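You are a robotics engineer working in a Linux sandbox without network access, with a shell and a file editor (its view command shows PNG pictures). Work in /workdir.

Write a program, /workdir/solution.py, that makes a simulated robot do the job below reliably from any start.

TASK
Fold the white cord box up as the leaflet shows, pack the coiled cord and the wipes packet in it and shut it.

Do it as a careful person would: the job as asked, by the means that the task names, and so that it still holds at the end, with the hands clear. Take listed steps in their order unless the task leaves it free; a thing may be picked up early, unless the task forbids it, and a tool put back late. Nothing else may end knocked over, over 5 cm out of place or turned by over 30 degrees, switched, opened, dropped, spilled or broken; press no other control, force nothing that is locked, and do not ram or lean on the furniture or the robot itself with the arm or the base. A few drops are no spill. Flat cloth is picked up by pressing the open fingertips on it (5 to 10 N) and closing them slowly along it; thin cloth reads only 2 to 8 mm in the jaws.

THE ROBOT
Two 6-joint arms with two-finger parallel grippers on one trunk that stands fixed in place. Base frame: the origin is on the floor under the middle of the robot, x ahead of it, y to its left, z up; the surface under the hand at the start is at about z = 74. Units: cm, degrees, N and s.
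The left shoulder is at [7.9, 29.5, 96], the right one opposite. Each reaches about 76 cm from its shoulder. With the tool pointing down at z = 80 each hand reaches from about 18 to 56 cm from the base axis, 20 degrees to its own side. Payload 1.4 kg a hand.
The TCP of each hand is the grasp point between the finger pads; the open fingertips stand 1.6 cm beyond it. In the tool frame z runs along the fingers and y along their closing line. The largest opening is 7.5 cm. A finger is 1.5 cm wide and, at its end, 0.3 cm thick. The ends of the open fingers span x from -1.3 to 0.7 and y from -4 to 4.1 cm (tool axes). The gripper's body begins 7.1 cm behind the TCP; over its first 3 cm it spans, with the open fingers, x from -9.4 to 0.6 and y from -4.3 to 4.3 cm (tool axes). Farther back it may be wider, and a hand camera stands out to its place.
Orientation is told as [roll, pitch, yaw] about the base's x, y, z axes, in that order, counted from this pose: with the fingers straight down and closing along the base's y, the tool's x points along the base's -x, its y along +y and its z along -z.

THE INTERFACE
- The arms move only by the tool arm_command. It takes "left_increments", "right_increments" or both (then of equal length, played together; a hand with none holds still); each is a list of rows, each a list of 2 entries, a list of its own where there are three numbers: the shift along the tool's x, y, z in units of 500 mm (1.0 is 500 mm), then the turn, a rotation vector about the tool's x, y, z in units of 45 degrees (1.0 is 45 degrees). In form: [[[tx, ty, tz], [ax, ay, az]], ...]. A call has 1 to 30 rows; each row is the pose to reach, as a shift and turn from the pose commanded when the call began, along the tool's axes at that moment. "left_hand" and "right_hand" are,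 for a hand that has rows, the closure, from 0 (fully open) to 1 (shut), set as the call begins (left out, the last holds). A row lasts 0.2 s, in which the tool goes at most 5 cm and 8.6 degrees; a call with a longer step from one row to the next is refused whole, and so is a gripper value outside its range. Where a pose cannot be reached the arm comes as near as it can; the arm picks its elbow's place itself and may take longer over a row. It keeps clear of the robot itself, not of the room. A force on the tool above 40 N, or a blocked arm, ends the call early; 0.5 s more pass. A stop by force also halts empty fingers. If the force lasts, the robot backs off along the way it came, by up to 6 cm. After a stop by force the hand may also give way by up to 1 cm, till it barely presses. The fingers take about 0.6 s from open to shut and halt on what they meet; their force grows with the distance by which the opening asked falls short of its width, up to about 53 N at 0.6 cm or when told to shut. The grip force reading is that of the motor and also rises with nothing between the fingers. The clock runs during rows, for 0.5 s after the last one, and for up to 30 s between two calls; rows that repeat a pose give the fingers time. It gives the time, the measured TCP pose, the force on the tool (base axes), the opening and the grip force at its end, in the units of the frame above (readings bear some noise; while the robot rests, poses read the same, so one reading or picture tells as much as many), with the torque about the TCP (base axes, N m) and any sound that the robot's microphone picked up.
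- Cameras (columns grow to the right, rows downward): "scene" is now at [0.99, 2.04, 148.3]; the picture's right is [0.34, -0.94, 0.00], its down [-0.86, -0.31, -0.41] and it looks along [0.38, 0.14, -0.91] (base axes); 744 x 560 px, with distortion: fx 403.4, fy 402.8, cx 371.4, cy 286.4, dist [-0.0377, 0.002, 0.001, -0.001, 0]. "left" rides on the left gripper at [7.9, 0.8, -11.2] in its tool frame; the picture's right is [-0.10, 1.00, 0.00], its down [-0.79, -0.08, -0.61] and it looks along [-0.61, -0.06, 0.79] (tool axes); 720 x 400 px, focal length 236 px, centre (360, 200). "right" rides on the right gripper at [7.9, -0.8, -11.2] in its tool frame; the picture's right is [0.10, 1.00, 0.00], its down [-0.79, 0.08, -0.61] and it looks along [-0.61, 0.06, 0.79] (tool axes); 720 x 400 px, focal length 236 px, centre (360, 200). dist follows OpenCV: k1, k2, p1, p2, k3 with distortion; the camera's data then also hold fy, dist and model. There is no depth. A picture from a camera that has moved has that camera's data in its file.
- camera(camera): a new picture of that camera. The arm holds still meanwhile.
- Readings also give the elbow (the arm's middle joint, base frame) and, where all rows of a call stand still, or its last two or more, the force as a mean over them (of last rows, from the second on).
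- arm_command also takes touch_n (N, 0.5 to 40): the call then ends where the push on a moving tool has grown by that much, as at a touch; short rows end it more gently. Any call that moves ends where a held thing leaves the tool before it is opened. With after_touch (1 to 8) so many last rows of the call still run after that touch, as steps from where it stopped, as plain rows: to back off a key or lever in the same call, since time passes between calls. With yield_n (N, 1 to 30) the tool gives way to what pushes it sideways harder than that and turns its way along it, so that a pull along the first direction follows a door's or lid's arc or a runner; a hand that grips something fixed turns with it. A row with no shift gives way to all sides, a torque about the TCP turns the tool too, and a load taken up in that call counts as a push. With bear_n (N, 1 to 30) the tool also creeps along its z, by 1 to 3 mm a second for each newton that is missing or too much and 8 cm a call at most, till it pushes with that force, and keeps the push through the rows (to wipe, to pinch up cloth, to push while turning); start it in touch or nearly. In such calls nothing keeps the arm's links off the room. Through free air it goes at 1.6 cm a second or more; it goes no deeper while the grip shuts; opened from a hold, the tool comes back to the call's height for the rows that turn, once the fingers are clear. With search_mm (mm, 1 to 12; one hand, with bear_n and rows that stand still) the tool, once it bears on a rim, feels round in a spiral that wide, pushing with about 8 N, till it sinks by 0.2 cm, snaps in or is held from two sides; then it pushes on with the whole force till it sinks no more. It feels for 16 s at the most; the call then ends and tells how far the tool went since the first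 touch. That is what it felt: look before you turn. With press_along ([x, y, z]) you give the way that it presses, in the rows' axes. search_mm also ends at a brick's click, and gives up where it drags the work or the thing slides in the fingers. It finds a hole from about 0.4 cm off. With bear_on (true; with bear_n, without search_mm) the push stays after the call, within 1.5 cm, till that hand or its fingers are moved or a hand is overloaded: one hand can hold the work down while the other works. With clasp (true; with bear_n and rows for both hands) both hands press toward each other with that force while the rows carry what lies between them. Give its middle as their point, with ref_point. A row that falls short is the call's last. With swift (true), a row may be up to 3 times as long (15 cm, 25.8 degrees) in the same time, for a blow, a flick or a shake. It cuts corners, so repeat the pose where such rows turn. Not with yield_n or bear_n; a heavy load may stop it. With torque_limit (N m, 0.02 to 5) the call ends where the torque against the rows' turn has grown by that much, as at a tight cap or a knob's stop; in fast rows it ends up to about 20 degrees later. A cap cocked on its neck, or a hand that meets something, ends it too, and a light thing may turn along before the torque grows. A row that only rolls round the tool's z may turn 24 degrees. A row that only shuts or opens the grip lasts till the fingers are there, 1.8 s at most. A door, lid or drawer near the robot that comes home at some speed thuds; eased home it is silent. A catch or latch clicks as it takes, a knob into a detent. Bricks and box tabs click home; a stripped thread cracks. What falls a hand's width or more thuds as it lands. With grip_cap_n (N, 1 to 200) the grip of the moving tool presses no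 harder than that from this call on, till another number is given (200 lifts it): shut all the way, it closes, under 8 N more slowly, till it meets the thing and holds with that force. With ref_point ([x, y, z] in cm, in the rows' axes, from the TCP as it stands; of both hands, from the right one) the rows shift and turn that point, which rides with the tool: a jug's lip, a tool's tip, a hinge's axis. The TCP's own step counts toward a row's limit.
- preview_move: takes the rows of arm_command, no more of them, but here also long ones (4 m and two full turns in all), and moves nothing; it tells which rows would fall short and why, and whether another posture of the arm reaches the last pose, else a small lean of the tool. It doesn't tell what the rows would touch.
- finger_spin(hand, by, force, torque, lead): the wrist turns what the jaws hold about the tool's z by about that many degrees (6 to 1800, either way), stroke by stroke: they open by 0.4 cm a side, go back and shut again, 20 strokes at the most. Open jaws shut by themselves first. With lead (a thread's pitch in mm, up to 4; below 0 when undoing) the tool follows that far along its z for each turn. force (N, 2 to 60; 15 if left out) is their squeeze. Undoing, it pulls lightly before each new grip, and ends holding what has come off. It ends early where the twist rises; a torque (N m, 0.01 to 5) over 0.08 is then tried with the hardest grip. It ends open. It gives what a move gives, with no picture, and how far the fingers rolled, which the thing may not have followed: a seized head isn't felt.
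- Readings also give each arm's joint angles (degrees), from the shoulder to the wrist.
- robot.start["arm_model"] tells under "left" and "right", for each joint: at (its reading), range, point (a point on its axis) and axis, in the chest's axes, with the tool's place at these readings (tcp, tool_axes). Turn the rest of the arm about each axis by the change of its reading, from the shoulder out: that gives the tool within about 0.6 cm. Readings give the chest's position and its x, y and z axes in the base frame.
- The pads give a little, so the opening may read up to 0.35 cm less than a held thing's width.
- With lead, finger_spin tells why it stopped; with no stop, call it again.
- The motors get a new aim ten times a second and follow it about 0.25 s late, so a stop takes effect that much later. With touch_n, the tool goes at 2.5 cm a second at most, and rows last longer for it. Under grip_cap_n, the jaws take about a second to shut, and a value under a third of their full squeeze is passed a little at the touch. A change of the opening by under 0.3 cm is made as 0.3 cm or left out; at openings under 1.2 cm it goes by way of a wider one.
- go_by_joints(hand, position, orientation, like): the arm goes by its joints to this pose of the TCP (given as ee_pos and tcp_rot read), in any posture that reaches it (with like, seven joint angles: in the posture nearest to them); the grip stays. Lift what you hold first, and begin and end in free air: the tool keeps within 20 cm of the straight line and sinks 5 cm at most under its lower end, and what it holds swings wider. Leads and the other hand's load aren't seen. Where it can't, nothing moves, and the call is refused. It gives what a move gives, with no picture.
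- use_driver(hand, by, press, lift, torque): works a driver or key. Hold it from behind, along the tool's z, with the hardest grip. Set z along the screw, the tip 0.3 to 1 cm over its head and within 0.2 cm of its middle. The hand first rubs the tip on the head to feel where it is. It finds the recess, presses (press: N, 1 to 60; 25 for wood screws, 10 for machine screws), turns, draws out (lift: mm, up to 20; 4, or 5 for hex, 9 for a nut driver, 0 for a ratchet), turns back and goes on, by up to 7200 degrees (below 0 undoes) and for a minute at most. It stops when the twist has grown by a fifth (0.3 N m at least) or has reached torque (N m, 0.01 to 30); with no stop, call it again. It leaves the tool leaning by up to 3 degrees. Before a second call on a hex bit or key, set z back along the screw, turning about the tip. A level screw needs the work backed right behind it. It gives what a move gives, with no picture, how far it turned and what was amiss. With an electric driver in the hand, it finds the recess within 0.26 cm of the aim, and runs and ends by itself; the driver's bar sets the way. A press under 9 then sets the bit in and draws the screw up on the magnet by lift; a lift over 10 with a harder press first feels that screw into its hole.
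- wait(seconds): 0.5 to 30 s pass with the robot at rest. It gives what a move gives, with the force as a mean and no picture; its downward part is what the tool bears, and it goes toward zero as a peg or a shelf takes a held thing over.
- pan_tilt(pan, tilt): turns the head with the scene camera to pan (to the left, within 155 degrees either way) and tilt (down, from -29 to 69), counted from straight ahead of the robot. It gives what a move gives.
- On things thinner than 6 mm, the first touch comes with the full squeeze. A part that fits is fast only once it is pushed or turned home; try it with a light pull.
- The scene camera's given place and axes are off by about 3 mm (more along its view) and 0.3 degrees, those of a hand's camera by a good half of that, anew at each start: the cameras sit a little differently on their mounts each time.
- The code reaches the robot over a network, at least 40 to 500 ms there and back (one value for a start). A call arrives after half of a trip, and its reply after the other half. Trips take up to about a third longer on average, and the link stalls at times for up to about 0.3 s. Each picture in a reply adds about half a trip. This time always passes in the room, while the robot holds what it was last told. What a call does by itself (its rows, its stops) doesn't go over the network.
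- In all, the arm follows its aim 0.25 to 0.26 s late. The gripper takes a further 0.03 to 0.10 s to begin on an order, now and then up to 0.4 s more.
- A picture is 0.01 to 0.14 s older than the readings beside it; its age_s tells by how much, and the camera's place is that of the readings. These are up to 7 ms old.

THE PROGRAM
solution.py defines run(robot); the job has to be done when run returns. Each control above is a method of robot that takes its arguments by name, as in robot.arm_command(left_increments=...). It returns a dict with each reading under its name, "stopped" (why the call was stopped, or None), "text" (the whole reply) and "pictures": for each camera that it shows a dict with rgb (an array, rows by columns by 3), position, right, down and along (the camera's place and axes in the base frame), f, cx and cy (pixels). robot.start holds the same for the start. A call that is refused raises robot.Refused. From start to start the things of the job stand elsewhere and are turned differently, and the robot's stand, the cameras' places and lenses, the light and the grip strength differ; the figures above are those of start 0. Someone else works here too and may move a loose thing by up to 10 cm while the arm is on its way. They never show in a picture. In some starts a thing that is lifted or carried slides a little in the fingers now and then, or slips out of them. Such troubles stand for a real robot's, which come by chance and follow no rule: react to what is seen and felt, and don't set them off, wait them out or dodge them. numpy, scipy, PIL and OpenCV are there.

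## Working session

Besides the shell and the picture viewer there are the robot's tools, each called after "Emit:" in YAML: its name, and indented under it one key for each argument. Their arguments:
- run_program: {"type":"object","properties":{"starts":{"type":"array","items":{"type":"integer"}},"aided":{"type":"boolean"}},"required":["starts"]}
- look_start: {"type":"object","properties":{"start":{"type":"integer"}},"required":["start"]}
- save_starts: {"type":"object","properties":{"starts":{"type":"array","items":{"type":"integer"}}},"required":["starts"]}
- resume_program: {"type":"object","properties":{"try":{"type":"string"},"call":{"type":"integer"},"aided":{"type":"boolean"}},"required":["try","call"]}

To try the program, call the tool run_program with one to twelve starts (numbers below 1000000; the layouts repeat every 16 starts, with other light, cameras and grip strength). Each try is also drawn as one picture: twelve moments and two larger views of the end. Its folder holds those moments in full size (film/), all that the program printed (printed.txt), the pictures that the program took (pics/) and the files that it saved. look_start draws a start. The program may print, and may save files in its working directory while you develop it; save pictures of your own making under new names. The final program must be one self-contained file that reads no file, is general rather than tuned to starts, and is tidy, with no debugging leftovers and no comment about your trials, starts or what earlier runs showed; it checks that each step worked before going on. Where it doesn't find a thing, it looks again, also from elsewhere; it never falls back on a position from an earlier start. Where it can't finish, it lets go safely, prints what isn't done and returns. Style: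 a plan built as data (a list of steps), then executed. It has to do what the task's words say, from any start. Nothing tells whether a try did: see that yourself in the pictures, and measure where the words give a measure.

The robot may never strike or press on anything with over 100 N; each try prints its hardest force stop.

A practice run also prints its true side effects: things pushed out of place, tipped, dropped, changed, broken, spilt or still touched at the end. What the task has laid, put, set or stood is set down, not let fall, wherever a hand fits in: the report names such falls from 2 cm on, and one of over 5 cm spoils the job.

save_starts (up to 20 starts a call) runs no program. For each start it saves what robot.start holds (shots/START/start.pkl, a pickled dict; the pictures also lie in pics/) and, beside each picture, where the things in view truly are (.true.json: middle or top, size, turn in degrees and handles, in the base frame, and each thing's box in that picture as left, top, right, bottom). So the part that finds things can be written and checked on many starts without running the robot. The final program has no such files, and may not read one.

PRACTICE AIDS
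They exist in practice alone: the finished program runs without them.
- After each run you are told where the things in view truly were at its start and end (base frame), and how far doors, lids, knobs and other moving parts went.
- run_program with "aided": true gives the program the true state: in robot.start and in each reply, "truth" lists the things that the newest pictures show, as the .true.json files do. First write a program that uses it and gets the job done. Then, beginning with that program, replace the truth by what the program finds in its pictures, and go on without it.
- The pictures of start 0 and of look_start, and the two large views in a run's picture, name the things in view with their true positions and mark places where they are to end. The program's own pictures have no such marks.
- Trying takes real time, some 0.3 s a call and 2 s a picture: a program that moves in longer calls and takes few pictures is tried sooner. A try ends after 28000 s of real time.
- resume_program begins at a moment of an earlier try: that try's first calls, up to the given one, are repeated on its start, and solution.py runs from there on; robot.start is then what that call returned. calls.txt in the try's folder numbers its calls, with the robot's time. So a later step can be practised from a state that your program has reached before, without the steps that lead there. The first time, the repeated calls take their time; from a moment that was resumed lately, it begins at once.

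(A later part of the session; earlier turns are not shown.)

```bash
cd /workdir && awk '/==== step 10/,0' runs/086_start50/log.txt | cut -c1-200 | head -90
```

```text
==== step 10 fold in the right front ear call 288 t 1150
289 LOC 33.9 -0.6 y89.7 Ls73 Rs84 Lf88 Lb90 Rb86 ||  | 33.8 -0.5 74.2 y0.0 t0 C(47.1 42.1 74.8 y-107 t0) W(52.7 -21.8 74.8 y-180 t0)
290 fold_ear:1082>hold>approach:988  l(-0.9 15.5 7.8) e(-0.9 0.5 -0.2) p(0 0 0) w0.00 | Ls83 Rs84 Lf85 Lb92 Rb89 | 33.8 -0.5 74.2 y89.6 t0
291 LOC 33.9 -0.6 y89.8 Ls82 Rs84 Lf86 Lb89 Rb86 || Ls83 Rs84 Lf85 Lb92 Rb89 | 33.8 -0.5 74.2 y89.6 t0 C(47.1 42.1 74.8 y-107 t0) W(52.7 -21.8 74.8 y-180 t0)
292 fold_ear:1082>hold>hold_at_once:1004  l(-0.8 15.1 1.8) e(-0.8 0.1 -0.2) p(0 0 0) w0.00 | Ls83 Rs84 Lf85 Lb92 Rb89 | 33.8 -0.5 74.2 y89.6 t0
293 fold_ear:1082>hold>hold_at_once:1005  l(-0.3 15.1 0.1) e(-0.3 0.1 -0.2) p(0 0 -16) w0.00 | Ls83 Rs84 Lf85 Lb92 Rb89 | 33.8 -0.5 74.1 y89.6 t0
294 LOC 33.9 -0.6 y89.8 Ls82 Rs84 Lf86 Lb89 Rb86 || Ls83 Rs84 Lf85 Lb92 Rb89 | 33.8 -0.5 74.1 y89.6 t0 C(47.1 42.1 74.8 y-107 t0) W(52.7 -21.8 74.8 y-180 t0)
295 fold_ear:1084  r(8.4 10.2 8.4) e(-0.1 0.1 -0.0) p(0 0 0) w5.02 | Rs84 Rf-3 Lb92 Rb89 | 33.8 -0.5 74.1 y89.6 t0
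296 fold_ear:1085  r(8.2 10.4 2.2) e(-0.4 0.3 -0.2) p(0 0 0) w5.02 | Rs84 Rf-3 Lb92 Rb89 | 33.8 -0.5 74.1 y89.6 t0
297 fold_ear:1086  r(8.8 9.9 2.2) e(0.2 -0.2 -0.2) p(0 0 0) w5.02 | Rs84 Rf-3 Lb92 Rb89 | 33.8 -0.5 74.1 y89.6 t0
298 fold_ear:1086  r(8.7 10.0 2.4) e(0.1 -0.1 0.0) p(0 0 0) w5.02 | Rs84 Rf-3 Lb92 Rb89 | 33.8 -0.5 74.1 y89.6 t0
299 fold_ear:1087  r(8.7 10.1 2.5) e(0.1 -0.0 0.0) p(0 0 0) w0.21 | Rs86 Lb92 Rb89 | 33.8 -0.5 74.2 y89.6 t0
300 fold_ear:1088  r(8.7 10.1 2.5) e(0.1 -0.0 0.0) p(0 0 0) w0.21 | Rs86 Lb92 Rb89 | 33.8 -0.5 74.2 y89.6 t0
301 fold_ear:1091  r(4.8 4.3 2.6) e(-0.1 0.5 -0.0) p(0 0 0) w0.21 | Rs86 Lf85 Rf115 Lb92 Rb89 | 33.8 -0.5 74.2 y89.6 t0
302 fold_ear:1091  r(5.0 4.0 2.7) e(0.0 0.2 -0.0) p(0 0 0) w0.21 | Rs86 Lf85 Rf119 Lb92 Rb89 | 33.8 -0.5 74.2 y89.6 t0
303 fold_ear:1093  r(6.9 2.4 2.6) e(-0.6 0.5 0.1) p(0 0 0) w0.26 | Rs84 Lf85 Rf154 Lb92 Rb89 | 33.8 -0.5 74.2 y89.6 t1
304 fold_ear:1095  r(4.5 6.3 2.8) e(0.1 -0.0 0.0) p(0 0 0) w0.21 | Rs85 Lf85 Rf85 Rb89 | 33.8 -0.5 74.2 y89.6 t0
305 fold_ear:1096  r(4.5 6.4 2.7) e(0.1 0.0 -0.1) p(0 0 0) w2.52 | Rs85 Lf85 Rf84 Rb89 | 33.8 -0.5 74.2 y89.6 t0
306 rise:962>retreat>ease:950  l(-0.3 15.0 0.3) e(-0.3 -0.0 -0.0) p(0 0 0) w0.00 | Rs85 Lf85 Rf84 Rb89 | 33.8 -0.5 74.2 y89.6 t0
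307 aside:982>rise>retreat:957  l(0.6 14.8 8.0) e(0.6 -0.2 0.0) p(0 0 0) w0.00 | Rs85 Lf85 Rf84 Lb92 Rb89 | 33.8 -0.5 74.2 y89.6 t0
308 aside:982>rise>retreat:957  r(4.8 6.3 7.9) e(0.3 -0.1 -0.1) p(0 0 0) w2.52 | Rs85 Lf85 Rf84 Lb92 Rb89 | 33.8 -0.5 74.2 y89.6 t0
309 fold_ear:1098>confirm>aside:984  l(-4.2 35.4 24.5) e(-0.1 -0.1 0.2) p(0 0 0) w0.00 r(-3.4 34.5 24.4) e(0.3 0.0 0.0) p(0 0 0) w2.52 |  | 33.8 -0.5 74.2 y0.0 t0
310 LOC 33.8 -0.6 y89.5 Ls82 Rs85 Lf86 Rf86 Lb89 Rb85 ||  | 33.8 -0.5 74.2 y0.0 t0 C(47.1 42.1 74.8 y-107 t0) W(52.7 -21.8 74.8 y-180 t0)
==== end 10 True  | 33.8 -0.5 74.2 y0.0 t0 C(47.1 42.1 74.8 y-107 t0) W(52.7 -21.8 74.8 y-180 t0)
==== step 11 roll the front wall over the ears till its tabs click call 310 t 1208
311 LOC 33.8 -0.6 y89.5 Ls82 Rs85 Lf87 Rf86 Lb89 Rb85 ||  | 33.8 -0.5 74.2 y0.0 t0 C(47.1 42.1 74.8 y-107 t0) W(52.7 -21.8 74.8 y-180 t0)
312 roll_front_wall:1182>raise_front_wall>reach_under_front:1113  r(2.0 19.5 2.1) e(0.0 0.5 -0.4) p(0 0 0) w0.00 | Ls83 Rs85 Lf85 Rf84 Lb92 Rb89 | 33.8 -0.5 74.2 y89.6 t0
313 reach_under_front:1115>take_wall>approach:988  l(8.8 1.9 8.2) e(0.2 -0.1 0.1) p(0 0 0) w3.51 | Ls83 Rs85 Lf85 Rf84 Lb92 Rb89 | 33.8 -0.5 74.2 y89.6 t0
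314 LOC 33.8 -0.6 y89.5 Ls82 Rs85 Lf86 Rf86 Lb89 Rb86 || Ls83 Rs85 Lf85 Rf84 Lb92 Rb89 | 33.8 -0.5 74.2 y89.6 t0 W(52.7 -21.8 74.8 y-180 t0)
315 raise_front_wall:1138>reach_under_front>take_wall:1011  l(8.2 2.2 2.1) e(-0.4 0.2 0.0) p(0 0 0) w3.51 | Ls83 Rs85 Lf85 Rf84 Lb92 Rb89 | 33.8 -0.5 74.2 y89.6 t0
316 raise_front_wall:1138>reach_under_front>take_wall:1012  l(8.9 1.9 2.1) e(0.3 -0.1 -0.0) p(0 0 0) w3.51 | Ls83 Rs85 Lf85 Rf84 Lb92 Rb89 | 33.8 -0.5 74.2 y89.6 t0
317 raise_front_wall:1138>reach_under_front>take_wall:1012  l(7.9 2.2 1.8) e(-0.6 0.2 -0.3) p(0 0 0) w3.51 | Ls83 Rs85 Lf85 Rf84 Lb92 Rb89 | 33.8 -0.5 74.2 y89.6 t0
318 raise_front_wall:1138>reach_under_front>take_wall:1012  l(8.7 2.1 2.1) e(0.1 0.1 0.0) p(0 0 0) w3.51 | Ls83 Rs85 Lf85 Rf84 Lb92 Rb89 | 33.8 -0.5 74.2 y89.6 t0
319 raise_front_wall:1138>reach_under_front>take_wall:1013  l(8.7 2.0 2.2) e(0.2 0.0 0.0) p(0 0 0) w0.21 | Ls83 Rs86 Lf85 Rf84 Lb92 Rb89 | 33.8 -0.5 74.2 y89.2 t0
320 roll_front_wall:1182>raise_front_wall>reach_under_front:1117  l(6.7 2.1 6.2) e(-0.6 0.1 -0.5) p(0 0 0) w0.21 | Ls82 Rs87 Lf85 Rf84 Lb92 Rb89 | 32.6 -0.1 76.5 y88.8 t13
321 roll_front_wall:1182>raise_front_wall>reach_under_front:1118  r(1.8 14.2 0.7) e(-0.2 0.2 -0.3) p(0 0 0) w0.00 | Ls82 Rs88 Lf85 Rf84 Lb92 Rb89 F2 | 33.1 0.3 76.3 y89.4 t13
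322 roll_front_wall:1182>raise_front_wall>reach_under_front:1119  l(8.5 2.4 3.1) e(0.1 0.4 -0.2) p(0 0 0) w0.21 | Ls82 Rs87 Lf85 Rf84 Lb92 Rb89 F9 T5 I4 | 33.9 0.2 74.7 y88.6 t3
323 roll_front_wall:1182>raise_front_wall>reach_under_front:1120  l(8.4 2.4 3.1) e(0.0 0.4 -0.2) p(0 0 0) w3.02 | Ls82 Rs85 Lf85 Rf84 Lb92 Rb89 F2 T2 I2 B2 D2 | 33.7 0.7 74.8 y88.6 t4
324 hold_at_once:1003>rise>retreat:957  l(9.1 1.9 7.9) e(0.7 -0.1 -0.1) p(0 0 0) w3.02 | Ls82 Rs85 Lf85 Rf84 Lb92 Rb89 F2 T2 I2 B2 D2 | 33.7 0.7 74.8 y88.6 t4
325 roll_front_wall:1182>raise_front_wall>hold_at_once:1004  l(-2.2 0.6 1.6) e(-0.7 0.4 -0.4) p(0 0 0) w0.00 | Ls82 Rs85 Lf85 Rf84 Lb92 Rb89 F2 T2 I2 B2 D2 | 33.7 0.8 74.8 y88.6 t4
326 roll_front_wall:1182>raise_front_wall>hold_at_once:1005  l(-2.4 0.7 -0.2) e(-0.9 0.5 -0.5) p(0 0 -20) w0.00 | Ls82 Rs85 Lf85 Rf84 Lb92 Rb89 F8 T4 I4 | 33.7 0.9 74.1 y88.6 t0
327 LOC 33.7 0.7 y88.6 Ls82 Rs84 Lf86 Rf86 Lb88 Rb86 F8 T5 I5 || Ls82 Rs85 Lf85 Rf84 Lb92 Rb89 F8 T4 I4 | 33.7 0.9 74.1 y88.6 t0 W(52.7 -21.8 74.8 y-180 t0)
328 close_front:1213>roll_front_wall>raise_front_wall:1141  r(0.3 6.7 8.7) e(0.3 -1.0 0.1) p(-0 -2 0) w0.00 | Ls82 Rs84 Lf88 Rf88 Lb92 Rb89 F84 T7 I6 | 33.7 0.9 74.1 y88.6 t0
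329 close_front:1213>roll_front_wall>raise_front_wall:1142  r(0.2 9.3 8.8) e(0.2 -0.8 0.2) p(-0 -2 0) w5.82 | Ls82 Rs84 Lf91 Rf89 Lb92 Rb89 F88 T6 I5 | 33.7 0.9 74.1 y88.6 t0
330 roll_front_wall:1182>raise_front_wall>press_wall:1124  r(0.2 7.7 8.6) e(0.2 0.1 0.3) p(-0 -2 0) w5.80 | Ls82 Rs83 Lf101 Rf105 Lb92 Rb89 F92 T13 I11 | 33.7 0.9 74.1 y88.6 t0
331 roll_front_wall:1182>raise_front_wall>press_wall:1124  r(0.1 7.5 8.4) e(0.1 -0.1 0.2) p(-0 -3 -1) w5.80 | Ls82 Rs83 Lf103 Rf107 Lb92 Rb89 F92 T15 I12 | 33.7 0.9 74.1 y88.6 t0
332 roll_front_wall:1182>raise_front_wall>press_wall:1124  r(0.1 6.3 7.7) e(0.1 -0.1 0.2) p(-0 -3 -1) w5.80 | Ls81 Rs83 Lf106 Rf110 Lb92 Rb89 F92 T32 I13 | 33.7 0.9 74.1 y88.6 t0
333 roll_front_wall:1186>roll_over_ears>press_wall:1124  r(0.0 5.7 7.0) e(0.0 0.1 0.3) p(-0 -3 -1) w5.80 | Ls81 Rs83 Lf106 Rf111 Lb92 Rb89 F92 T46 I13 | 33.7 0.9 74.1 y88.6 t0
   SHORT 334 time: 657.4 / left_ee_pos: [31.22, -0.41, 75.43] / left_tcp_rot: [-31.0, -3.2, -1.8] / left_ft_force: [1.6, -1.3, 18.4] / left_ft_torque: [-0.07, 0.16, -0.06] / left_gripper_width: 0.0 / 
334 roll_front_wall:1186>roll_over_ears>press_wall:1124  r(0.0 5.6 7.0) e(0.0 0.5 1.1) p(-0 -3 -1) w5.80 | Ls81 Rs83 Lf106 Rf111 Lb92 Rb89 F92 T46 I13 | 33.7 0.9 74.1 y88.6 t0
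## Could not roll the front wall over the ears till its tabs click: a move was cut short: right hand out of reach, approached as far as the arm can: row 1 (row 1: the arm would meet the other arm; sho
   SHORT 335 time: 658.4 / left_ee_pos: [31.22, -0.41, 75.43] / left_tcp_rot: [-31.0, -3.2, -1.8] / left_ft_force: [2.3, -1.8, 17.7] / left_ft_torque: [-0.09, 0.17, -0.05] / left_gripper_width: 0.0 / 
335 let_go:1631  l(-2.3 -0.6 -0.2) e(0.0 0.0 0.0) p(0 0 0) w0.00 r(0.1 5.6 7.1) e(0.0 -0.0 0.0) p(0 0 0) w5.80 | Ls81 Rs83 Lf106 Rf111 Lb92 Rb89 F92 T46 I13 | 33.7 0.9 74.1 y88.6 t0
## Could not let go: a move was cut short: left hand out of reach, approached as far as the arm can: row 1 (row 1: the arm would meet the other arm; short by 3.0 cm and 6.0 degrees).
336 let_go:1644>withdraw>retreat:957  l(-5.2 6.9 1.3) e(-3.0 4.0 -4.5) p(0 0 0) w0.00 | Ls78 Rs83 Lf101 Rf104 Lb66 Rb88 F92 T44 I9 | 33.2 2.3 74.1 y90.0 t0
337 let_go:1643  r(-0.1 4.8 7.2) e(-0.1 -0.8 0.1) p(0 0 0) w7.49 | Ls78 Rs83 Lf100 Rf105 Lb71 Rb88 F92 T43 I8 | 33.2 3.2 74.1 y90.0 t0
338 let_go:1644>withdraw>retreat:957  r(0.6 4.6 13.5) e(0.6 -1.5 -0.5) p(0 0 0) w7.49 | Ls78 Rs83 Lf91 Rf88 Lb73 Rb88 F52 T23 | 33.5 8.9 74.2 y90.4 t0
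339 aside:982>rise>retreat:957  l(-4.8 6.6 3.6) e(-2.6 3.7 -4.4) p(0 0 0) w0.00 | Ls78 Rs83 Lf91 Rf88 Lb73 Rb88 F52 T23 | 33.5 8.9 74.2 y90.4 t0
   SHORT 340 time: 667.3 / left_ee_pos: [28.7, 32.12, 102.13] / left_tcp_rot: [16.5, 2.9, -1.9] / left_ft_force: [-1.1, -1.3, -3.0] / left_ft_torque: [-0.1, -0.1, 0.06] / left_gripper_width: 0.0 / lef
340 let_go:1645>aside:984  l(-5.8 31.2 26.3) e(-1.3 -3.0 2.0) p(0 0 0) w0.00 r(-2.6 35.2 22.3) e(0.3 -0.7 -2.0) p(0 0 0) w7.49 | Ls78 Lb73 Rb88 | 33.5 8.9 74.2 y90.5 t0
## Could not let go: a move was cut short: left hand out of reach, approached as far as the arm can: row 9 (row 9: joint 4 at its end (1 is at the shoulder); short by 2.0 cm and 2.0 degrees).
341 let_go:1645>aside:984  l(-5.2 35.0 25.4) e(-0.7 0.8 1.1) p(0 0 0) w0.00 r(-2.6 36.0 25.4) e(0.3 0.2 1.1) p(0 0 0) w7.49 | Ls78 Lb73 Rb88 | 33.5 8.9 74.2 y90.5 t0
==== end 11 False Ls78 Lb73 Rb88 | 33.5 8.9 74.2 y90.5 t0 W(52.7 -21.8 74.8 y-180 t0)
##   at call 343 Ls78 Lb73 Rb88 | 33.5 8.9 74.2 y90.5 t0
==== step 11 roll the front wall over the ears till its tabs click call 343 t 1273
344 LOC 33.4 8.8 y90.5 Ls78 Rs82 Lf94 Rf94 Lb71 Rb85 F55 T12 I9 || Lb73 Rb88 | 33.5 8.9 74.2 y90.9 t0 C(47.1 42.1 74.8 y-107 t0) W(52.7 -21.8 74.8 y-180 t0)
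345 slide_box:1505>take_wall>approach:988  r(8.8 -0.3 8.2) e(0.3 -0.3 0.1) p(0 0 0) w3.51 | Ls78 Rs83 Lf91 Rf88 Lb73 Rb88 F52 T23 | 33.5 8.9 74.2 y90.4 t0
346 LOC 33.4 8.8 y90.5 Ls78 Rs82 Lf94 Rf94 Lb71 Rb86 F55 T14 I7 || Ls78 Rs83 Lf91 Rf88 Lb73 Rb88 F52 T23 | 33.5 8.9 74.2 y90.4 t0 C(47.1 42.1 74.8 y-107 t0)
347 arrange:1456>slide_box>take_wall:1011  r(8.3 -0.1 2.1) e(-0.2 -0.1 -0.0) p(0 0 0) w3.51 | Ls78 Rs83 Lf91 Rf88 Lb73 Rb88 F52 T23 | 33.5 8.9 74.2 y90.4 t0
348 arrange:1456>slide_box>take_wall:1012  r(8.7 -0.1 2.2) e(0.2 -0.1 0.1) p(0 0 0) w3.51 | Ls78 Rs83 Lf91 Rf88 Lb73 Rb88 F52 T23 | 33.5 8.9 74.2 y90.4 t0
349 arrange:1456>slide_box>take_wall:1013  r(8.7 -0.1 2.2) e(0.2 -0.1 0.1) p(0 0 0) w0.21 | Ls78 Rs86 Lf91 Rf88 Lb74 Rb88 F52 T23 | 33.4 8.9 74.1 y90.4 t0
350 arrange:1456>slide_box:1506  r(8.9 9.7 2.3) e(-0.1 -0.2 -0.2) p(0 0 0) w0.21 | Ls78 Rs86 Lf91 Rf88 Lb74 Rb88 F52 T23 | 33.7 -0.7 74.2 y89.8 t0
351 arrange:1456>slide_box:1507  r(8.9 9.8 2.2) e(-0.1 -0.2 0.1) p(0 0 0) w0.21 | Ls78 Rs86 Lf91 Rf88 Lb74 Rb88 F52 T23 | 33.7 -0.7 74.2 y89.8 t0
352 arrange:1456>slide_box:1508  r(8.8 9.7 2.3) e(-0.2 -0.2 0.1) p(0 0 0) w2.99 | Ls78 Rs85 Lf91 Rf88 Lb74 Rb88 F52 T23 | 33.7 -0.7 74.2 y89.8 t0
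353 aside:982>rise>retreat:957  r(9.0 -0.5 8.1) e(0.4 -0.5 0.1) p(0 0 0) w2.99 | Ls78 Rs85 Lf91 Rf88 Lb74 Rb88 F52 T23 | 33.7 -0.7 74.2 y89.8 t0
354 arrange:1459>aside:984  l(-4.0 35.9 24.6) e(0.0 -0.1 0.2) p(0 0 0) w0.00 r(-3.8 34.1 24.4) e(0.2 0.1 0.1) p(0 0 0) w2.99 | F52 T23 | 33.7 -0.7 74.2 y90.0 t0
355 LOC 33.7 -0.9 y89.8 Ls78 Rs84 Lf91 Rf94 Lb71 Rb85 F54 T15 I7 || T23 | 33.7 -0.7 74.2 y0.0 t0 C(47.1 42.1 74.8 y-107 t0) W(52.7 -21.8 74.8 y-180 t0)
356 roll_front_wall:1184>hold>approach:988  l(-2.1 0.9 7.5) e(-0.6 0.7 -0.5) p(0 0 0) w0.00 | Ls78 Rs85 Lf91 Rf88 Lb74 Rb88 F52 T23 | 33.7 -0.7 74.2 y89.8 t0
357 LOC 33.7 -0.9 y89.8 Ls78 Rs85 Lf91 Rf94 Lb70 Rb85 F52 T39 I-16 || Ls78 Rs85 Lf91 Rf88 Lb74 Rb88 F52 T23 | 33.7 -0.7 74.2 y89.8 t0 C(47.1 42.1 74.8 y-107 t0) W(52.7 -21.8 74.8 y-180 t0)
358 roll_front_wall:1184>hold>hold_at_once:1004  l(-2.2 0.6 1.6) e(-0.7 0.4 -0.4) p(0 0 0) w0.00 | Ls78 Rs85 Lf91 Rf88 Lb74 Rb88 F52 T23 | 33.7 -0.7 74.2 y89.8 t0
359 roll_front_wall:1184>hold>hold_at_once:1005  l(-2.5 0.6 -0.1) e(-1.0 0.4 -0.4) p(0 0 -20) w0.00 | Ls78 Rs85 Lf91 Rf88 Lb74 Rb86 F52 T23 | 33.7 -0.7 74.1 y89.8 t0
360 LOC 33.7 -0.9 y89.8 Ls78 Rs84 Lf91 Rf94 Lb70 Rb85 F53 T38 I-16 || Ls78 Rs85 Lf91 Rf88 Lb74 Rb86 F52 T23 | 33.7 -0.7 74.1 y89.8 t0 W(52.7 -21.8 74.8 y-180 t0)
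361 close_front:1213>roll_front_wall:1185  r(-0.8 17.2 7.2) e(-0.8 0.2 -0.1) p(0 0 0) w5.80 | Ls78 Rs85 Lf91 Rf88 Lb74 Rb86 F52 T23 | 33.7 -0.7 74.1 y89.8 t0
362 roll_front_wall:1186>roll_over_ears>press_wall:1124  r(-0.1 7.6 6.8) e(-0.1 2.0 0.0) p(0 0 0) w5.77 | Ls79 Rs84 Lf98 Rf110 Lb74 Rb85 F92 T38 I6 | 33.7 -0.7 74.1 y89.8 t0
363 roll_front_wall:1186>roll_over_ears>press_wall:1124  r(-0.2 7.2 6.8) e(-0.2 1.6 0.0) p(-1 -3 -1) w5.75 | Ls79 Rs84 Lf99 Rf112 Lb74 Rb85 F92 T40 I8 | 33.7 -0.7 74.1 y89.8 t0
   SHORT 364 time: 715.6 / left_ee_pos: [31.12, -0.87, 75.53] / left_tcp_rot: [-31.0, -3.1, -1.5] / left_ft_force: [1.7, -1.1, 18.4] / left_ft_torque: [0.02, 0.14, -0.03] / left_gripper_width: 0.0 / l
364 roll_front_wall:1186>roll_over_ears>press_wall:1124  r(-0.4 5.6 6.8) e(-0.4 0.0 -0.0) p(-1 -7 -2) w5.77 | Ls80 Rs84 Lf104 Rf122 Lb74 Rb85 F92 T52 I11 | 33.7 -0.7 74.1 y89.8 t0
## Could not roll the front wall over the ears till its tabs click: a move was cut short: right hand out of reach, approached as far as the arm can: row 1 (row 1: the arm would meet the other arm; sho
   SHORT 365 time: 716.7 / left_ee_pos: [31.15, -0.91, 75.57] / left_tcp_rot: [-31.0, -3.2, -1.5] / left_ft_force: [0.5, -0.1, 17.3] / left_ft_torque: [-0.14, 0.06, -0.11] / left_gripper_width: 0.0 / 
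365 let_go:1631  l(-2.4 0.6 -0.0) e(0.0 -0.0 0.0) p(0 0 0) w0.00 r(-0.1 3.3 7.0) e(0.2 -2.3 0.2) p(0 0 0) w5.80 | Ls81 Rs84 Lf91 Rf88 Lb74 Rb85 F83 T31 | 33.7 -0.7 74.1 y89.8 t0
```

```bash
cd /workdir && awk '/==== step 11/,0' runs/086_start52/log.txt | cut -c1-200 | head -75
```

```text
==== step 11 roll the front wall over the ears till its tabs click call 292 t 1115
293 LOC 33.8 -0.9 y88.9 Ls81 Rs81 Lf87 Rf85 Lb88 Rb88 || Lf85 | 33.6 -0.6 74.2 y0.0 t0 C(47.4 40.8 74.8 y70 t0) W(52.7 -22.1 74.8 y-180 t0)
294 roll_front_wall:1182>raise_front_wall>reach_under_front:1113  r(1.8 19.4 2.0) e(-0.2 0.4 -0.5) p(0 0 0) w0.00 | Ls82 Rs82 Lf85 Rf84 Lb91 Rb92 | 33.6 -0.6 74.2 y88.7 t0
295 reach_under_front:1115>take_wall>approach:988  l(8.5 2.1 8.1) e(-0.0 0.1 -0.0) p(0 0 0) w3.49 | Ls82 Rs82 Lf85 Rf84 Lb91 Rb92 | 33.6 -0.6 74.2 y88.6 t0
296 LOC 33.8 -0.9 y88.9 Ls81 Rs82 Lf87 Rf85 Lb88 Rb89 || Ls82 Rs82 Lf85 Rf84 Lb91 Rb92 | 33.6 -0.6 74.2 y88.6 t0 W(52.7 -22.1 74.8 y-180 t0)
297 raise_front_wall:1138>reach_under_front>take_wall:1011  l(8.1 2.3 2.0) e(-0.5 0.3 -0.1) p(0 0 0) w3.49 | Ls82 Rs82 Lf85 Rf84 Lb91 Rb92 | 33.6 -0.6 74.2 y88.6 t0
298 raise_front_wall:1138>reach_under_front>take_wall:1012  l(8.9 1.9 1.9) e(0.4 -0.1 -0.2) p(0 0 0) w3.49 | Ls82 Rs82 Lf85 Rf84 Lb91 Rb92 | 33.6 -0.6 74.2 y88.6 t0
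299 raise_front_wall:1138>reach_under_front>take_wall:1012  l(8.4 1.9 1.8) e(-0.2 -0.1 -0.3) p(0 0 0) w3.49 | Ls82 Rs82 Lf85 Rf84 Lb91 Rb92 | 33.6 -0.6 74.2 y88.6 t0
300 raise_front_wall:1138>reach_under_front>take_wall:1012  l(8.5 2.2 1.9) e(-0.1 0.2 -0.2) p(0 0 0) w3.49 | Ls82 Rs82 Lf85 Rf84 Lb91 Rb92 | 33.6 -0.6 74.2 y88.6 t0
301 raise_front_wall:1138>reach_under_front>take_wall:1012  l(8.5 1.9 2.2) e(-0.0 -0.1 0.1) p(0 0 0) w3.49 | Ls82 Rs82 Lf85 Rf84 Lb91 Rb92 | 33.6 -0.6 74.2 y88.6 t0
302 raise_front_wall:1138>reach_under_front>take_wall:1013  l(8.7 1.8 2.3) e(0.2 -0.2 0.2) p(0 0 0) w0.21 | Ls82 Rs86 Lf85 Rf84 Lb91 Rb92 | 33.7 -0.7 74.2 y89.0 t0
303 roll_front_wall:1182>raise_front_wall>reach_under_front:1117  l(6.5 2.2 6.4) e(-0.8 0.2 -0.4) p(0 0 0) w0.21 | Ls81 Rs87 Lf85 Rf84 Lb91 Rb92 | 32.2 -0.2 76.5 y88.2 t13
304 roll_front_wall:1182>raise_front_wall>reach_under_front:1118  r(1.8 14.0 0.9) e(-0.2 0.0 -0.1) p(0 0 0) w0.00 | Ls81 Rs88 Lf85 Rf84 Lb91 Rb92 | 32.6 -0.1 76.4 y88.8 t13
305 roll_front_wall:1182>raise_front_wall>reach_under_front:1119  l(8.3 2.2 3.3) e(-0.1 0.2 0.0) p(0 0 0) w0.21 | Ls81 Rs87 Lf85 Rf84 Lb91 Rb92 F8 T4 I4 | 33.5 -0.2 74.8 y88.0 t4
306 roll_front_wall:1182>raise_front_wall>reach_under_front:1120  l(8.3 2.2 3.3) e(-0.0 0.2 0.0) p(0 0 0) w3.01 | Ls81 Rs82 Lf85 Rf84 Lb91 Rb92 F2 T2 I2 B2 D2 | 33.4 0.0 74.9 y88.0 t4
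307 hold_at_once:1003>rise>retreat:957  l(8.9 1.8 7.9) e(0.5 -0.2 -0.1) p(0 0 0) w3.01 | Ls81 Rs82 Lf85 Rf84 Lb91 Rb92 F2 T2 I2 B2 D2 | 33.4 0.0 74.9 y87.8 t4
308 roll_front_wall:1182>raise_front_wall>hold_at_once:1004  l(-2.1 0.7 1.5) e(-0.6 0.5 -0.5) p(0 0 0) w0.00 | Ls81 Rs82 Lf85 Rf84 Lb91 Rb92 F2 T2 I2 B2 D2 | 33.4 0.1 74.9 y87.6 t4
309 roll_front_wall:1182>raise_front_wall>hold_at_once:1005  l(-2.1 0.9 -0.2) e(-0.6 0.7 -0.5) p(0 0 -20) w0.00 | Ls81 Rs82 Lf85 Rf84 Lb91 Rb92 F9 T5 I4 | 33.3 0.2 74.1 y87.9 t0
310 LOC 33.5 -0.0 y87.9 Ls81 Rs81 Lf87 Rf84 Lb88 Rb89 F9 T5 I5 || Ls81 Rs82 Lf85 Rf84 Lb91 Rb92 F9 T5 I4 | 33.3 0.2 74.1 y87.9 t0 W(52.7 -22.1 74.8 y-180 t0)
311 close_front:1213>roll_front_wall>raise_front_wall:1141  r(0.6 6.5 8.9) e(0.6 -1.2 0.3) p(0 -2 0) w0.00 | Ls81 Rs81 Lf88 Rf88 Lb91 Rb92 F81 T8 I7 | 33.3 0.3 74.1 y87.6 t0
312 close_front:1213>roll_front_wall>raise_front_wall:1142  r(0.4 9.0 9.0) e(0.4 -1.1 0.3) p(0 -2 0) w5.80 | Ls81 Rs81 Lf92 Rf89 Lb91 Rb92 F87 T6 I5 | 33.3 0.3 74.1 y87.6 t0
313 roll_front_wall:1182>raise_front_wall>press_wall:1124  r(0.2 7.2 8.6) e(0.2 -0.4 0.3) p(0 -2 0) w5.79 | Ls81 Rs81 Lf104 Rf104 Lb91 Rb92 F92 T11 I10 | 33.3 0.3 74.1 y87.6 t0
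314 roll_front_wall:1182>raise_front_wall>press_wall:1124  r(0.3 7.4 8.5) e(0.3 -0.2 0.3) p(-0 -2 -2) w5.80 | Ls81 Rs81 Lf104 Rf104 Lb91 Rb92 F92 T11 I10 | 33.3 0.3 74.1 y87.6 t0
315 roll_front_wall:1182>raise_front_wall>press_wall:1124  r(0.1 7.4 8.3) e(0.1 -0.2 0.1) p(-0 -2 -3) w5.79 | Ls80 Rs80 Lf105 Rf105 Lb91 Rb92 F92 T11 I9 | 33.3 0.3 74.1 y87.9 t0
316 roll_front_wall:1182>raise_front_wall>press_wall:1124  r(0.0 6.6 7.6) e(0.0 0.2 0.0) p(-0 -2 -3) w5.78 | Ls80 Rs80 Lf117 Rf116 Lb91 Rb92 F94 T20 I12 | 33.3 0.3 74.1 y87.9 t0
317 roll_front_wall:1186>roll_over_ears>press_wall:1124  r(-0.0 5.6 6.7) e(-0.0 0.0 -0.1) p(-0 -2 -3) w5.79 | Ls79 Rs80 Lf117 Rf119 Lb91 Rb92 F94 T40 I13 | 33.3 0.3 74.1 y87.9 t0
318 roll_front_wall:1186>roll_over_ears>press_wall:1124  r(-0.0 5.1 5.9) e(-0.0 0.0 -0.0) p(-0 -2 -3) w5.79 | Ls78 Rs80 Lf117 Rf120 Lb91 Rb92 F94 T55 I13 | 33.3 0.3 74.1 y87.9 t0
319 roll_front_wall:1186>roll_over_ears>press_wall:1124  r(0.1 5.2 5.7) e(0.1 -0.4 0.2) p(-0 -2 -3) w5.80 | Ls78 Rs79 Lf116 Rf120 Lb91 Rb92 F94 T57 I13 | 33.3 0.3 74.1 y87.9 t0
320 roll_front_wall:1186>roll_over_ears>press_wall:1124  r(0.1 5.2 5.6) e(0.1 -0.4 0.1) p(-0 -2 -5) w5.80 | Ls79 Rs79 Lf117 Rf119 Lb91 Rb91 F94 T58 I13 | 33.3 0.3 74.1 y87.9 t0
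321 roll_front_wall:1186>roll_over_ears>press_wall:1124  r(0.1 5.3 5.5) e(0.1 -0.3 0.0) p(-0 -2 -5) w5.80 | Ls79 Rs79 Lf117 Rf118 Lb91 Rb91 F94 T58 I13 | 33.3 0.3 74.1 y87.9 t0
322 roll_front_wall:1186>roll_over_ears>press_wall:1124  r(0.1 5.4 5.5) e(0.1 -0.3 0.0) p(-0 -1 -5) w5.80 | Ls79 Rs79 Lf117 Rf117 Lb91 Rb91 F94 T59 I12 | 33.3 0.3 74.1 y87.9 t0
323 roll_front_wall:1186>roll_over_ears>press_wall:1124  r(0.1 5.4 5.6) e(0.1 -0.3 0.1) p(-0 -0 -5) w5.80 | Ls79 Rs79 Lf117 Rf116 Lb91 Rb91 F94 T59 I12 | 33.3 0.3 74.1 y87.9 t0
324 roll_front_wall:1186>roll_over_ears>press_wall:1124  r(0.2 5.4 5.5) e(0.2 -1.0 0.3) p(-0 -0 -5) w5.82 | Ls79 Rs79 Lf117 Rf116 Lb91 Rb91 F94 T60 I12 | 33.3 0.3 74.1 y87.9 t0
325 roll_front_wall:1186>roll_over_ears>press_wall:1124  r(0.1 6.0 5.5) e(0.1 -0.4 0.2) p(0 0 -6) w5.83 | Ls80 Rs80 Lf109 Rf108 Lb91 Rb91 F88 T67 I12 | 33.3 0.3 74.1 y87.9 t0
326 roll_front_wall:1186>roll_over_ears>press_wall:1124  r(0.0 6.0 5.3) e(0.0 -0.4 0.1) p(0 1 -7) w5.83 | Ls80 Rs81 Lf110 Rf109 Lb91 Rb91 F88 T68 I12 | 33.3 0.3 74.1 y87.9 t0
327 roll_front_wall:1186>roll_over_ears>press_wall:1124  r(0.0 6.1 5.2) e(0.0 -0.3 0.0) p(0 2 -7) w5.83 | Ls81 Rs82 Lf110 Rf109 Lb91 Rb91 F87 T70 I12 | 33.3 0.3 74.1 y87.9 t0
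328 roll_front_wall:1186>roll_over_ears>press_wall:1124  r(0.0 6.8 5.2) e(0.0 0.4 -0.1) p(0 3 -8) w5.82 | Ls84 Rs84 Lf102 Rf100 Lb91 Rb91 F78 T82 I12 | 33.3 0.3 74.1 y87.9 t0
329 roll_front_wall:1186>roll_over_ears>press_wall:1124  r(0.1 7.8 4.8) e(0.1 0.6 -0.2) p(0 3 -8) w5.82 | Ls89 Rs90 Lf93 Rf90 Lb91 Rb91 F63 T97 I12 | 33.3 0.3 74.1 y87.9 t0
330 roll_front_wall:1186>roll_over_ears>press_wall:1124  r(-0.0 7.7 4.8) e(-0.0 0.5 -0.2) p(0 1 -8) w5.80 | Ls90 Rs90 Lf93 Rf90 Lb91 Rb91 F63 T98 I11 | 33.3 0.3 74.1 y87.9 t0
331 roll_front_wall:1186>roll_over_ears>press_wall:1124  r(-0.0 7.5 4.8) e(-0.0 0.3 -0.1) p(-0 1 -7) w5.80 | Ls89 Rs90 Lf95 Rf91 Lb91 Rb91 F65 T98 I9 | 33.3 0.3 74.1 y87.9 t0
332 roll_front_wall:1186>roll_over_ears>press_wall:1124  r(0.1 7.5 4.9) e(0.1 0.3 -0.1) p(-0 0 -5) w5.80 | Ls89 Rs89 Lf95 Rf91 Lb91 Rb91 F65 T98 I8 | 33.3 0.3 74.1 y87.9 t0
333 roll_front_wall:1186>roll_over_ears>press_wall:1124  r(-0.0 7.3 4.9) e(-0.0 0.1 -0.1) p(-1 0 -5) w5.80 | Ls88 Rs89 Lf96 Rf92 Lb91 Rb91 F66 T98 I8 | 33.3 0.3 74.1 y87.9 t0
334 roll_front_wall:1186>roll_over_ears>press_wall:1124  r(0.1 7.4 4.8) e(0.1 -0.5 0.2) p(-1 0 -5) w5.82 | Ls88 Rs89 Lf97 Rf93 Lb91 Rb91 F67 T98 I8 | 33.3 0.3 74.1 y87.9 t0
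335 roll_front_wall:1186>roll_over_ears>press_wall:1124  r(-0.1 7.6 4.6) e(-0.1 -0.3 0.1) p(-0 1 -5) w5.82 | Ls89 Rs89 Lf96 Rf92 Lb91 Rb91 F66 T98 I8 | 33.3 0.3 74.1 y87.9 t0
336 roll_front_wall:1186>roll_over_ears>press_wall:1124  r(0.0 7.7 4.6) e(0.0 -0.2 0.1) p(-0 1 -5) w5.83 | Ls89 Rs90 Lf95 Rf92 Lb91 Rb91 F66 T99 I8 | 33.3 0.3 74.1 y87.9 t0
338 close_front:1213>roll_front_wall>roll_over_ears:1152  r(-0.0 7.4 7.4) e(-0.0 0.2 -0.0) p(0 0 0) w5.80 | Ls82 Rs82 Lf92 Rf88 Lb91 Rb91 F71 T64 I2 | 33.3 0.3 74.1 y87.9 t0
339 roll_front_wall:1186>roll_over_ears>press_wall:1124  r(0.0 6.3 6.6) e(0.0 0.1 0.2) p(0 0 0) w5.80 | Ls82 Rs82 Lf92 Rf88 Lb91 Rb91 F75 T75 I3 | 33.3 0.3 74.1 y87.9 t0
340 roll_front_wall:1186>roll_over_ears>press_wall:1124  r(0.0 5.6 5.7) e(0.0 -0.2 0.5) p(0 0 0) w5.80 | Ls83 Rs84 Lf97 Rf94 Lb91 Rb91 F79 T81 I6 | 33.3 0.3 74.1 y87.9 t0
341 roll_front_wall:1186>roll_over_ears>press_wall:1124  r(0.1 5.4 5.3) e(0.1 -0.4 0.2) p(0 -0 -2) w5.80 | Ls84 Rs85 Lf101 Rf98 Lb91 Rb91 F82 T82 I6 | 33.3 0.3 74.1 y87.9 t0
342 roll_front_wall:1186>roll_over_ears>press_wall:1124  r(-0.0 5.5 5.2) e(-0.0 -0.3 0.0) p(0 -0 -3) w5.82 | Ls85 Rs86 Lf100 Rf97 Lb90 Rb91 F80 T85 I6 | 33.3 0.3 74.1 y87.9 t0
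343 roll_front_wall:1186>roll_over_ears>press_wall:1124  r(0.0 5.7 5.2) e(0.0 -0.1 0.0) p(0 1 -3) w5.82 | Ls86 Rs86 Lf99 Rf96 Lb90 Rb91 F80 T85 I6 | 33.3 0.3 74.1 y87.9 t0
344 roll_front_wall:1186>roll_over_ears>press_wall:1124  r(0.0 5.5 4.3) e(0.0 -0.1 0.2) p(0 1 -3) w5.82 | Ls90 Rs90 Lf98 Rf95 Lb90 Rb91 F79 T96 I8 | 33.3 0.3 74.1 y87.9 t0
345 roll_over_ears:1154>press_inner_wall_down>press_wall:1124  r(0.1 4.8 4.2) e(0.1 -0.0 0.9) p(0 1 -3) w4.05 | Ls91 Rs90 Lf99 Rf95 Lb90 Rb91 F80 T94 I12 | 33.3 0.3 74.1 y87.9 t0
346 roll_over_ears:1154>press_inner_wall_down>press_wall:1124  r(-0.0 4.7 3.9) e(-0.0 -0.1 0.5) p(1 -1 -10) w4.00 | Ls92 Rs91 Lf100 Rf97 Lb90 Rb91 F82 T90 I20 | 33.3 0.3 74.1 y87.9 t0
347 roll_over_ears:1154>press_inner_wall_down>press_wall:1124  r(0.0 4.7 3.8) e(0.0 -0.1 0.4) p(1 -1 -12) w4.00 | Ls92 Rs91 Lf100 Rf97 Lb90 Rb91 F82 T90 I20 | 33.3 0.3 74.1 y87.9 t0
348 roll_over_ears:1154>press_inner_wall_down>press_wall:1124  r(-0.0 4.6 3.7) e(-0.0 -0.2 0.4) p(1 -2 -14) w4.00 | Ls92 Rs90 Lf100 Rf91 Lb90 Rb91 F82 T89 I21 | 33.3 0.3 74.1 y87.9 t0
349 roll_over_ears:1154>press_inner_wall_down>press_wall:1124  r(0.1 4.7 3.6) e(0.1 -0.1 0.3) p(1 -2 -16) w4.00 | Ls92 Rs90 Lf100 Rf92 Lb90 Rb91 F82 T88 I24 | 33.3 0.3 74.1 y87.9 t0
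350 roll_over_ears:1154>press_inner_wall_down>press_wall:1124  r(0.1 4.6 3.5) e(0.1 -0.3 1.0) p(1 -2 -16) w3.92 | Ls92 Rs90 Lf100 Rf92 Lb90 Rb91 F83 T85 I28 | 33.3 0.3 74.1 y87.9 t0
351 roll_over_ears:1154>press_inner_wall_down>press_wall:1124  r(0.1 4.6 3.3) e(0.1 -0.3 0.8) p(1 -2 -18) w3.84 | Ls92 Rs89 Lf100 Rf92 Lb90 Rb91 F84 T80 I36 | 33.3 0.3 74.1 y87.9 t0
352 roll_over_ears:1154>press_inner_wall_down>press_wall:1124  r(0.1 4.6 3.2) e(0.1 -0.3 0.6) p(1 -2 -18) w3.74 | Ls92 Rs89 Lf99 Rf91 Lb90 Rb91 F84 T75 I45 | 33.3 0.3 74.1 y87.9 t0
   STOP 353 stopped in row 2 (right hand): the force on the tool passed its limit at 40 N (the readings are from after the stop); the commanded pose is now the me
353 roll_over_ears:1154>press_inner_wall_down>press_wall:1124  r(-0.0 5.3 0.1) e(-0.0 0.3 -2.4) p(1 -2 -18) w3.70 | Ls89 Rs89 Lf90 Rf90 Lb90 Rb91 F88 T90 I68 | 33.3 0.3 74.1 y87.9 t0
## Could not roll the front wall over the ears till its tabs click: a move was cut short: stopped in row 2 (right hand): the force on the tool passed its limit at 40 N (the readings are from after the
354 let_go:1631  l(-1.6 -0.4 0.2) e(-0.1 -0.1 0.0) p(0 0 0) w0.00 r(-0.1 5.2 0.1) e(-0.0 -0.0 0.0) p(0 0 0) w3.70 | Ls89 Rs89 Lf90 Rf90 Lb90 Rb91 F88 T90 I67 | 33.3 0.3 74.1 y87.9 t0
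355 let_go:1644>withdraw>retreat:957  l(-1.2 3.4 5.7) e(0.3 0.1 -0.5) p(0 0 0) w0.00 | Ls89 Rs89 Lf89 Rf89 Lb90 Rb91 F87 T85 I57 | 33.3 -0.6 74.1 y87.6 t0
356 let_go:1643  r(-0.0 5.2 0.1) e(0.0 -0.1 0.0) p(0 0 0) w7.23 | Ls82 Rs82 Lf89 Rf89 Lb90 Rb91 F60 T59 I36 | 33.3 -0.4 74.2 y87.6 t0
357 let_go:1644>withdraw>retreat:957  r(0.3 5.3 7.0) e(0.3 -0.3 -0.1) p(0 0 0) w7.23 | Ls82 Rs82 Lf89 Rf88 Lb90 Rb91 F54 T59 I35 | 33.6 0.1 74.2 y88.6 t0
358 aside:982>rise>retreat:957  l(-1.3 3.5 7.5) e(0.2 0.2 -0.5) p(0 0 0) w0.00 | Ls82 Rs82 Lf89 Rf88 Lb90 Rb91 F54 T59 I35 | 33.6 0.1 74.2 y88.6 t0
359 aside:982>rise>retreat:957  r(-0.1 5.7 7.7) e(-0.1 0.1 -0.3) p(0 0 0) w7.23 | Ls82 Rs82 Lf89 Rf88 Lb90 Rb91 F54 T59 I35 | 33.6 0.1 74.2 y88.6 t0
360 let_go:1645>aside:984  l(-4.4 34.6 24.1) e(0.4 -0.3 -0.3) p(0 0 0) w0.00 r(-1.8 35.1 24.2) e(0.4 0.1 -0.2) p(0 0 0) w7.23 | Lb90 F54 T59 I35 | 33.6 0.1 74.2 y88.6 t0
==== end 11 False Lb90 F54 T59 I35 | 33.6 0.1 74.2 y88.6 t0 W(52.7 -22.1 74.8 y-180 t0)
##   at call 362 Lb90 F54 T59 I35 | 33.6 0.1 74.2 y88.6 t0
==== step 11 roll the front wall over the ears till its tabs click call 362 t 1236
363 LOC 33.8 -0.2 y88.5 Ls81 Rs81 Lf85 Rf84 Lb89 Rb90 F57 T81 I97 || F54 T59 I35 | 33.6 0.1 74.2 y89.1 t0 C(47.4 40.8 74.8 y70 t0) W(52.7 -22.1 74.8 y-180 t0)
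364 roll_front_wall:1184>hold>approach:988  l(-2.3 1.0 7.3) e(-0.8 0.8 -0.7) p(0 0 0) w0.00 | Ls82 Rs82 Lf89 Rf88 Lb90 Rb91 F54 T59 I35 | 33.6 0.1 74.2 y88.6 t0
```

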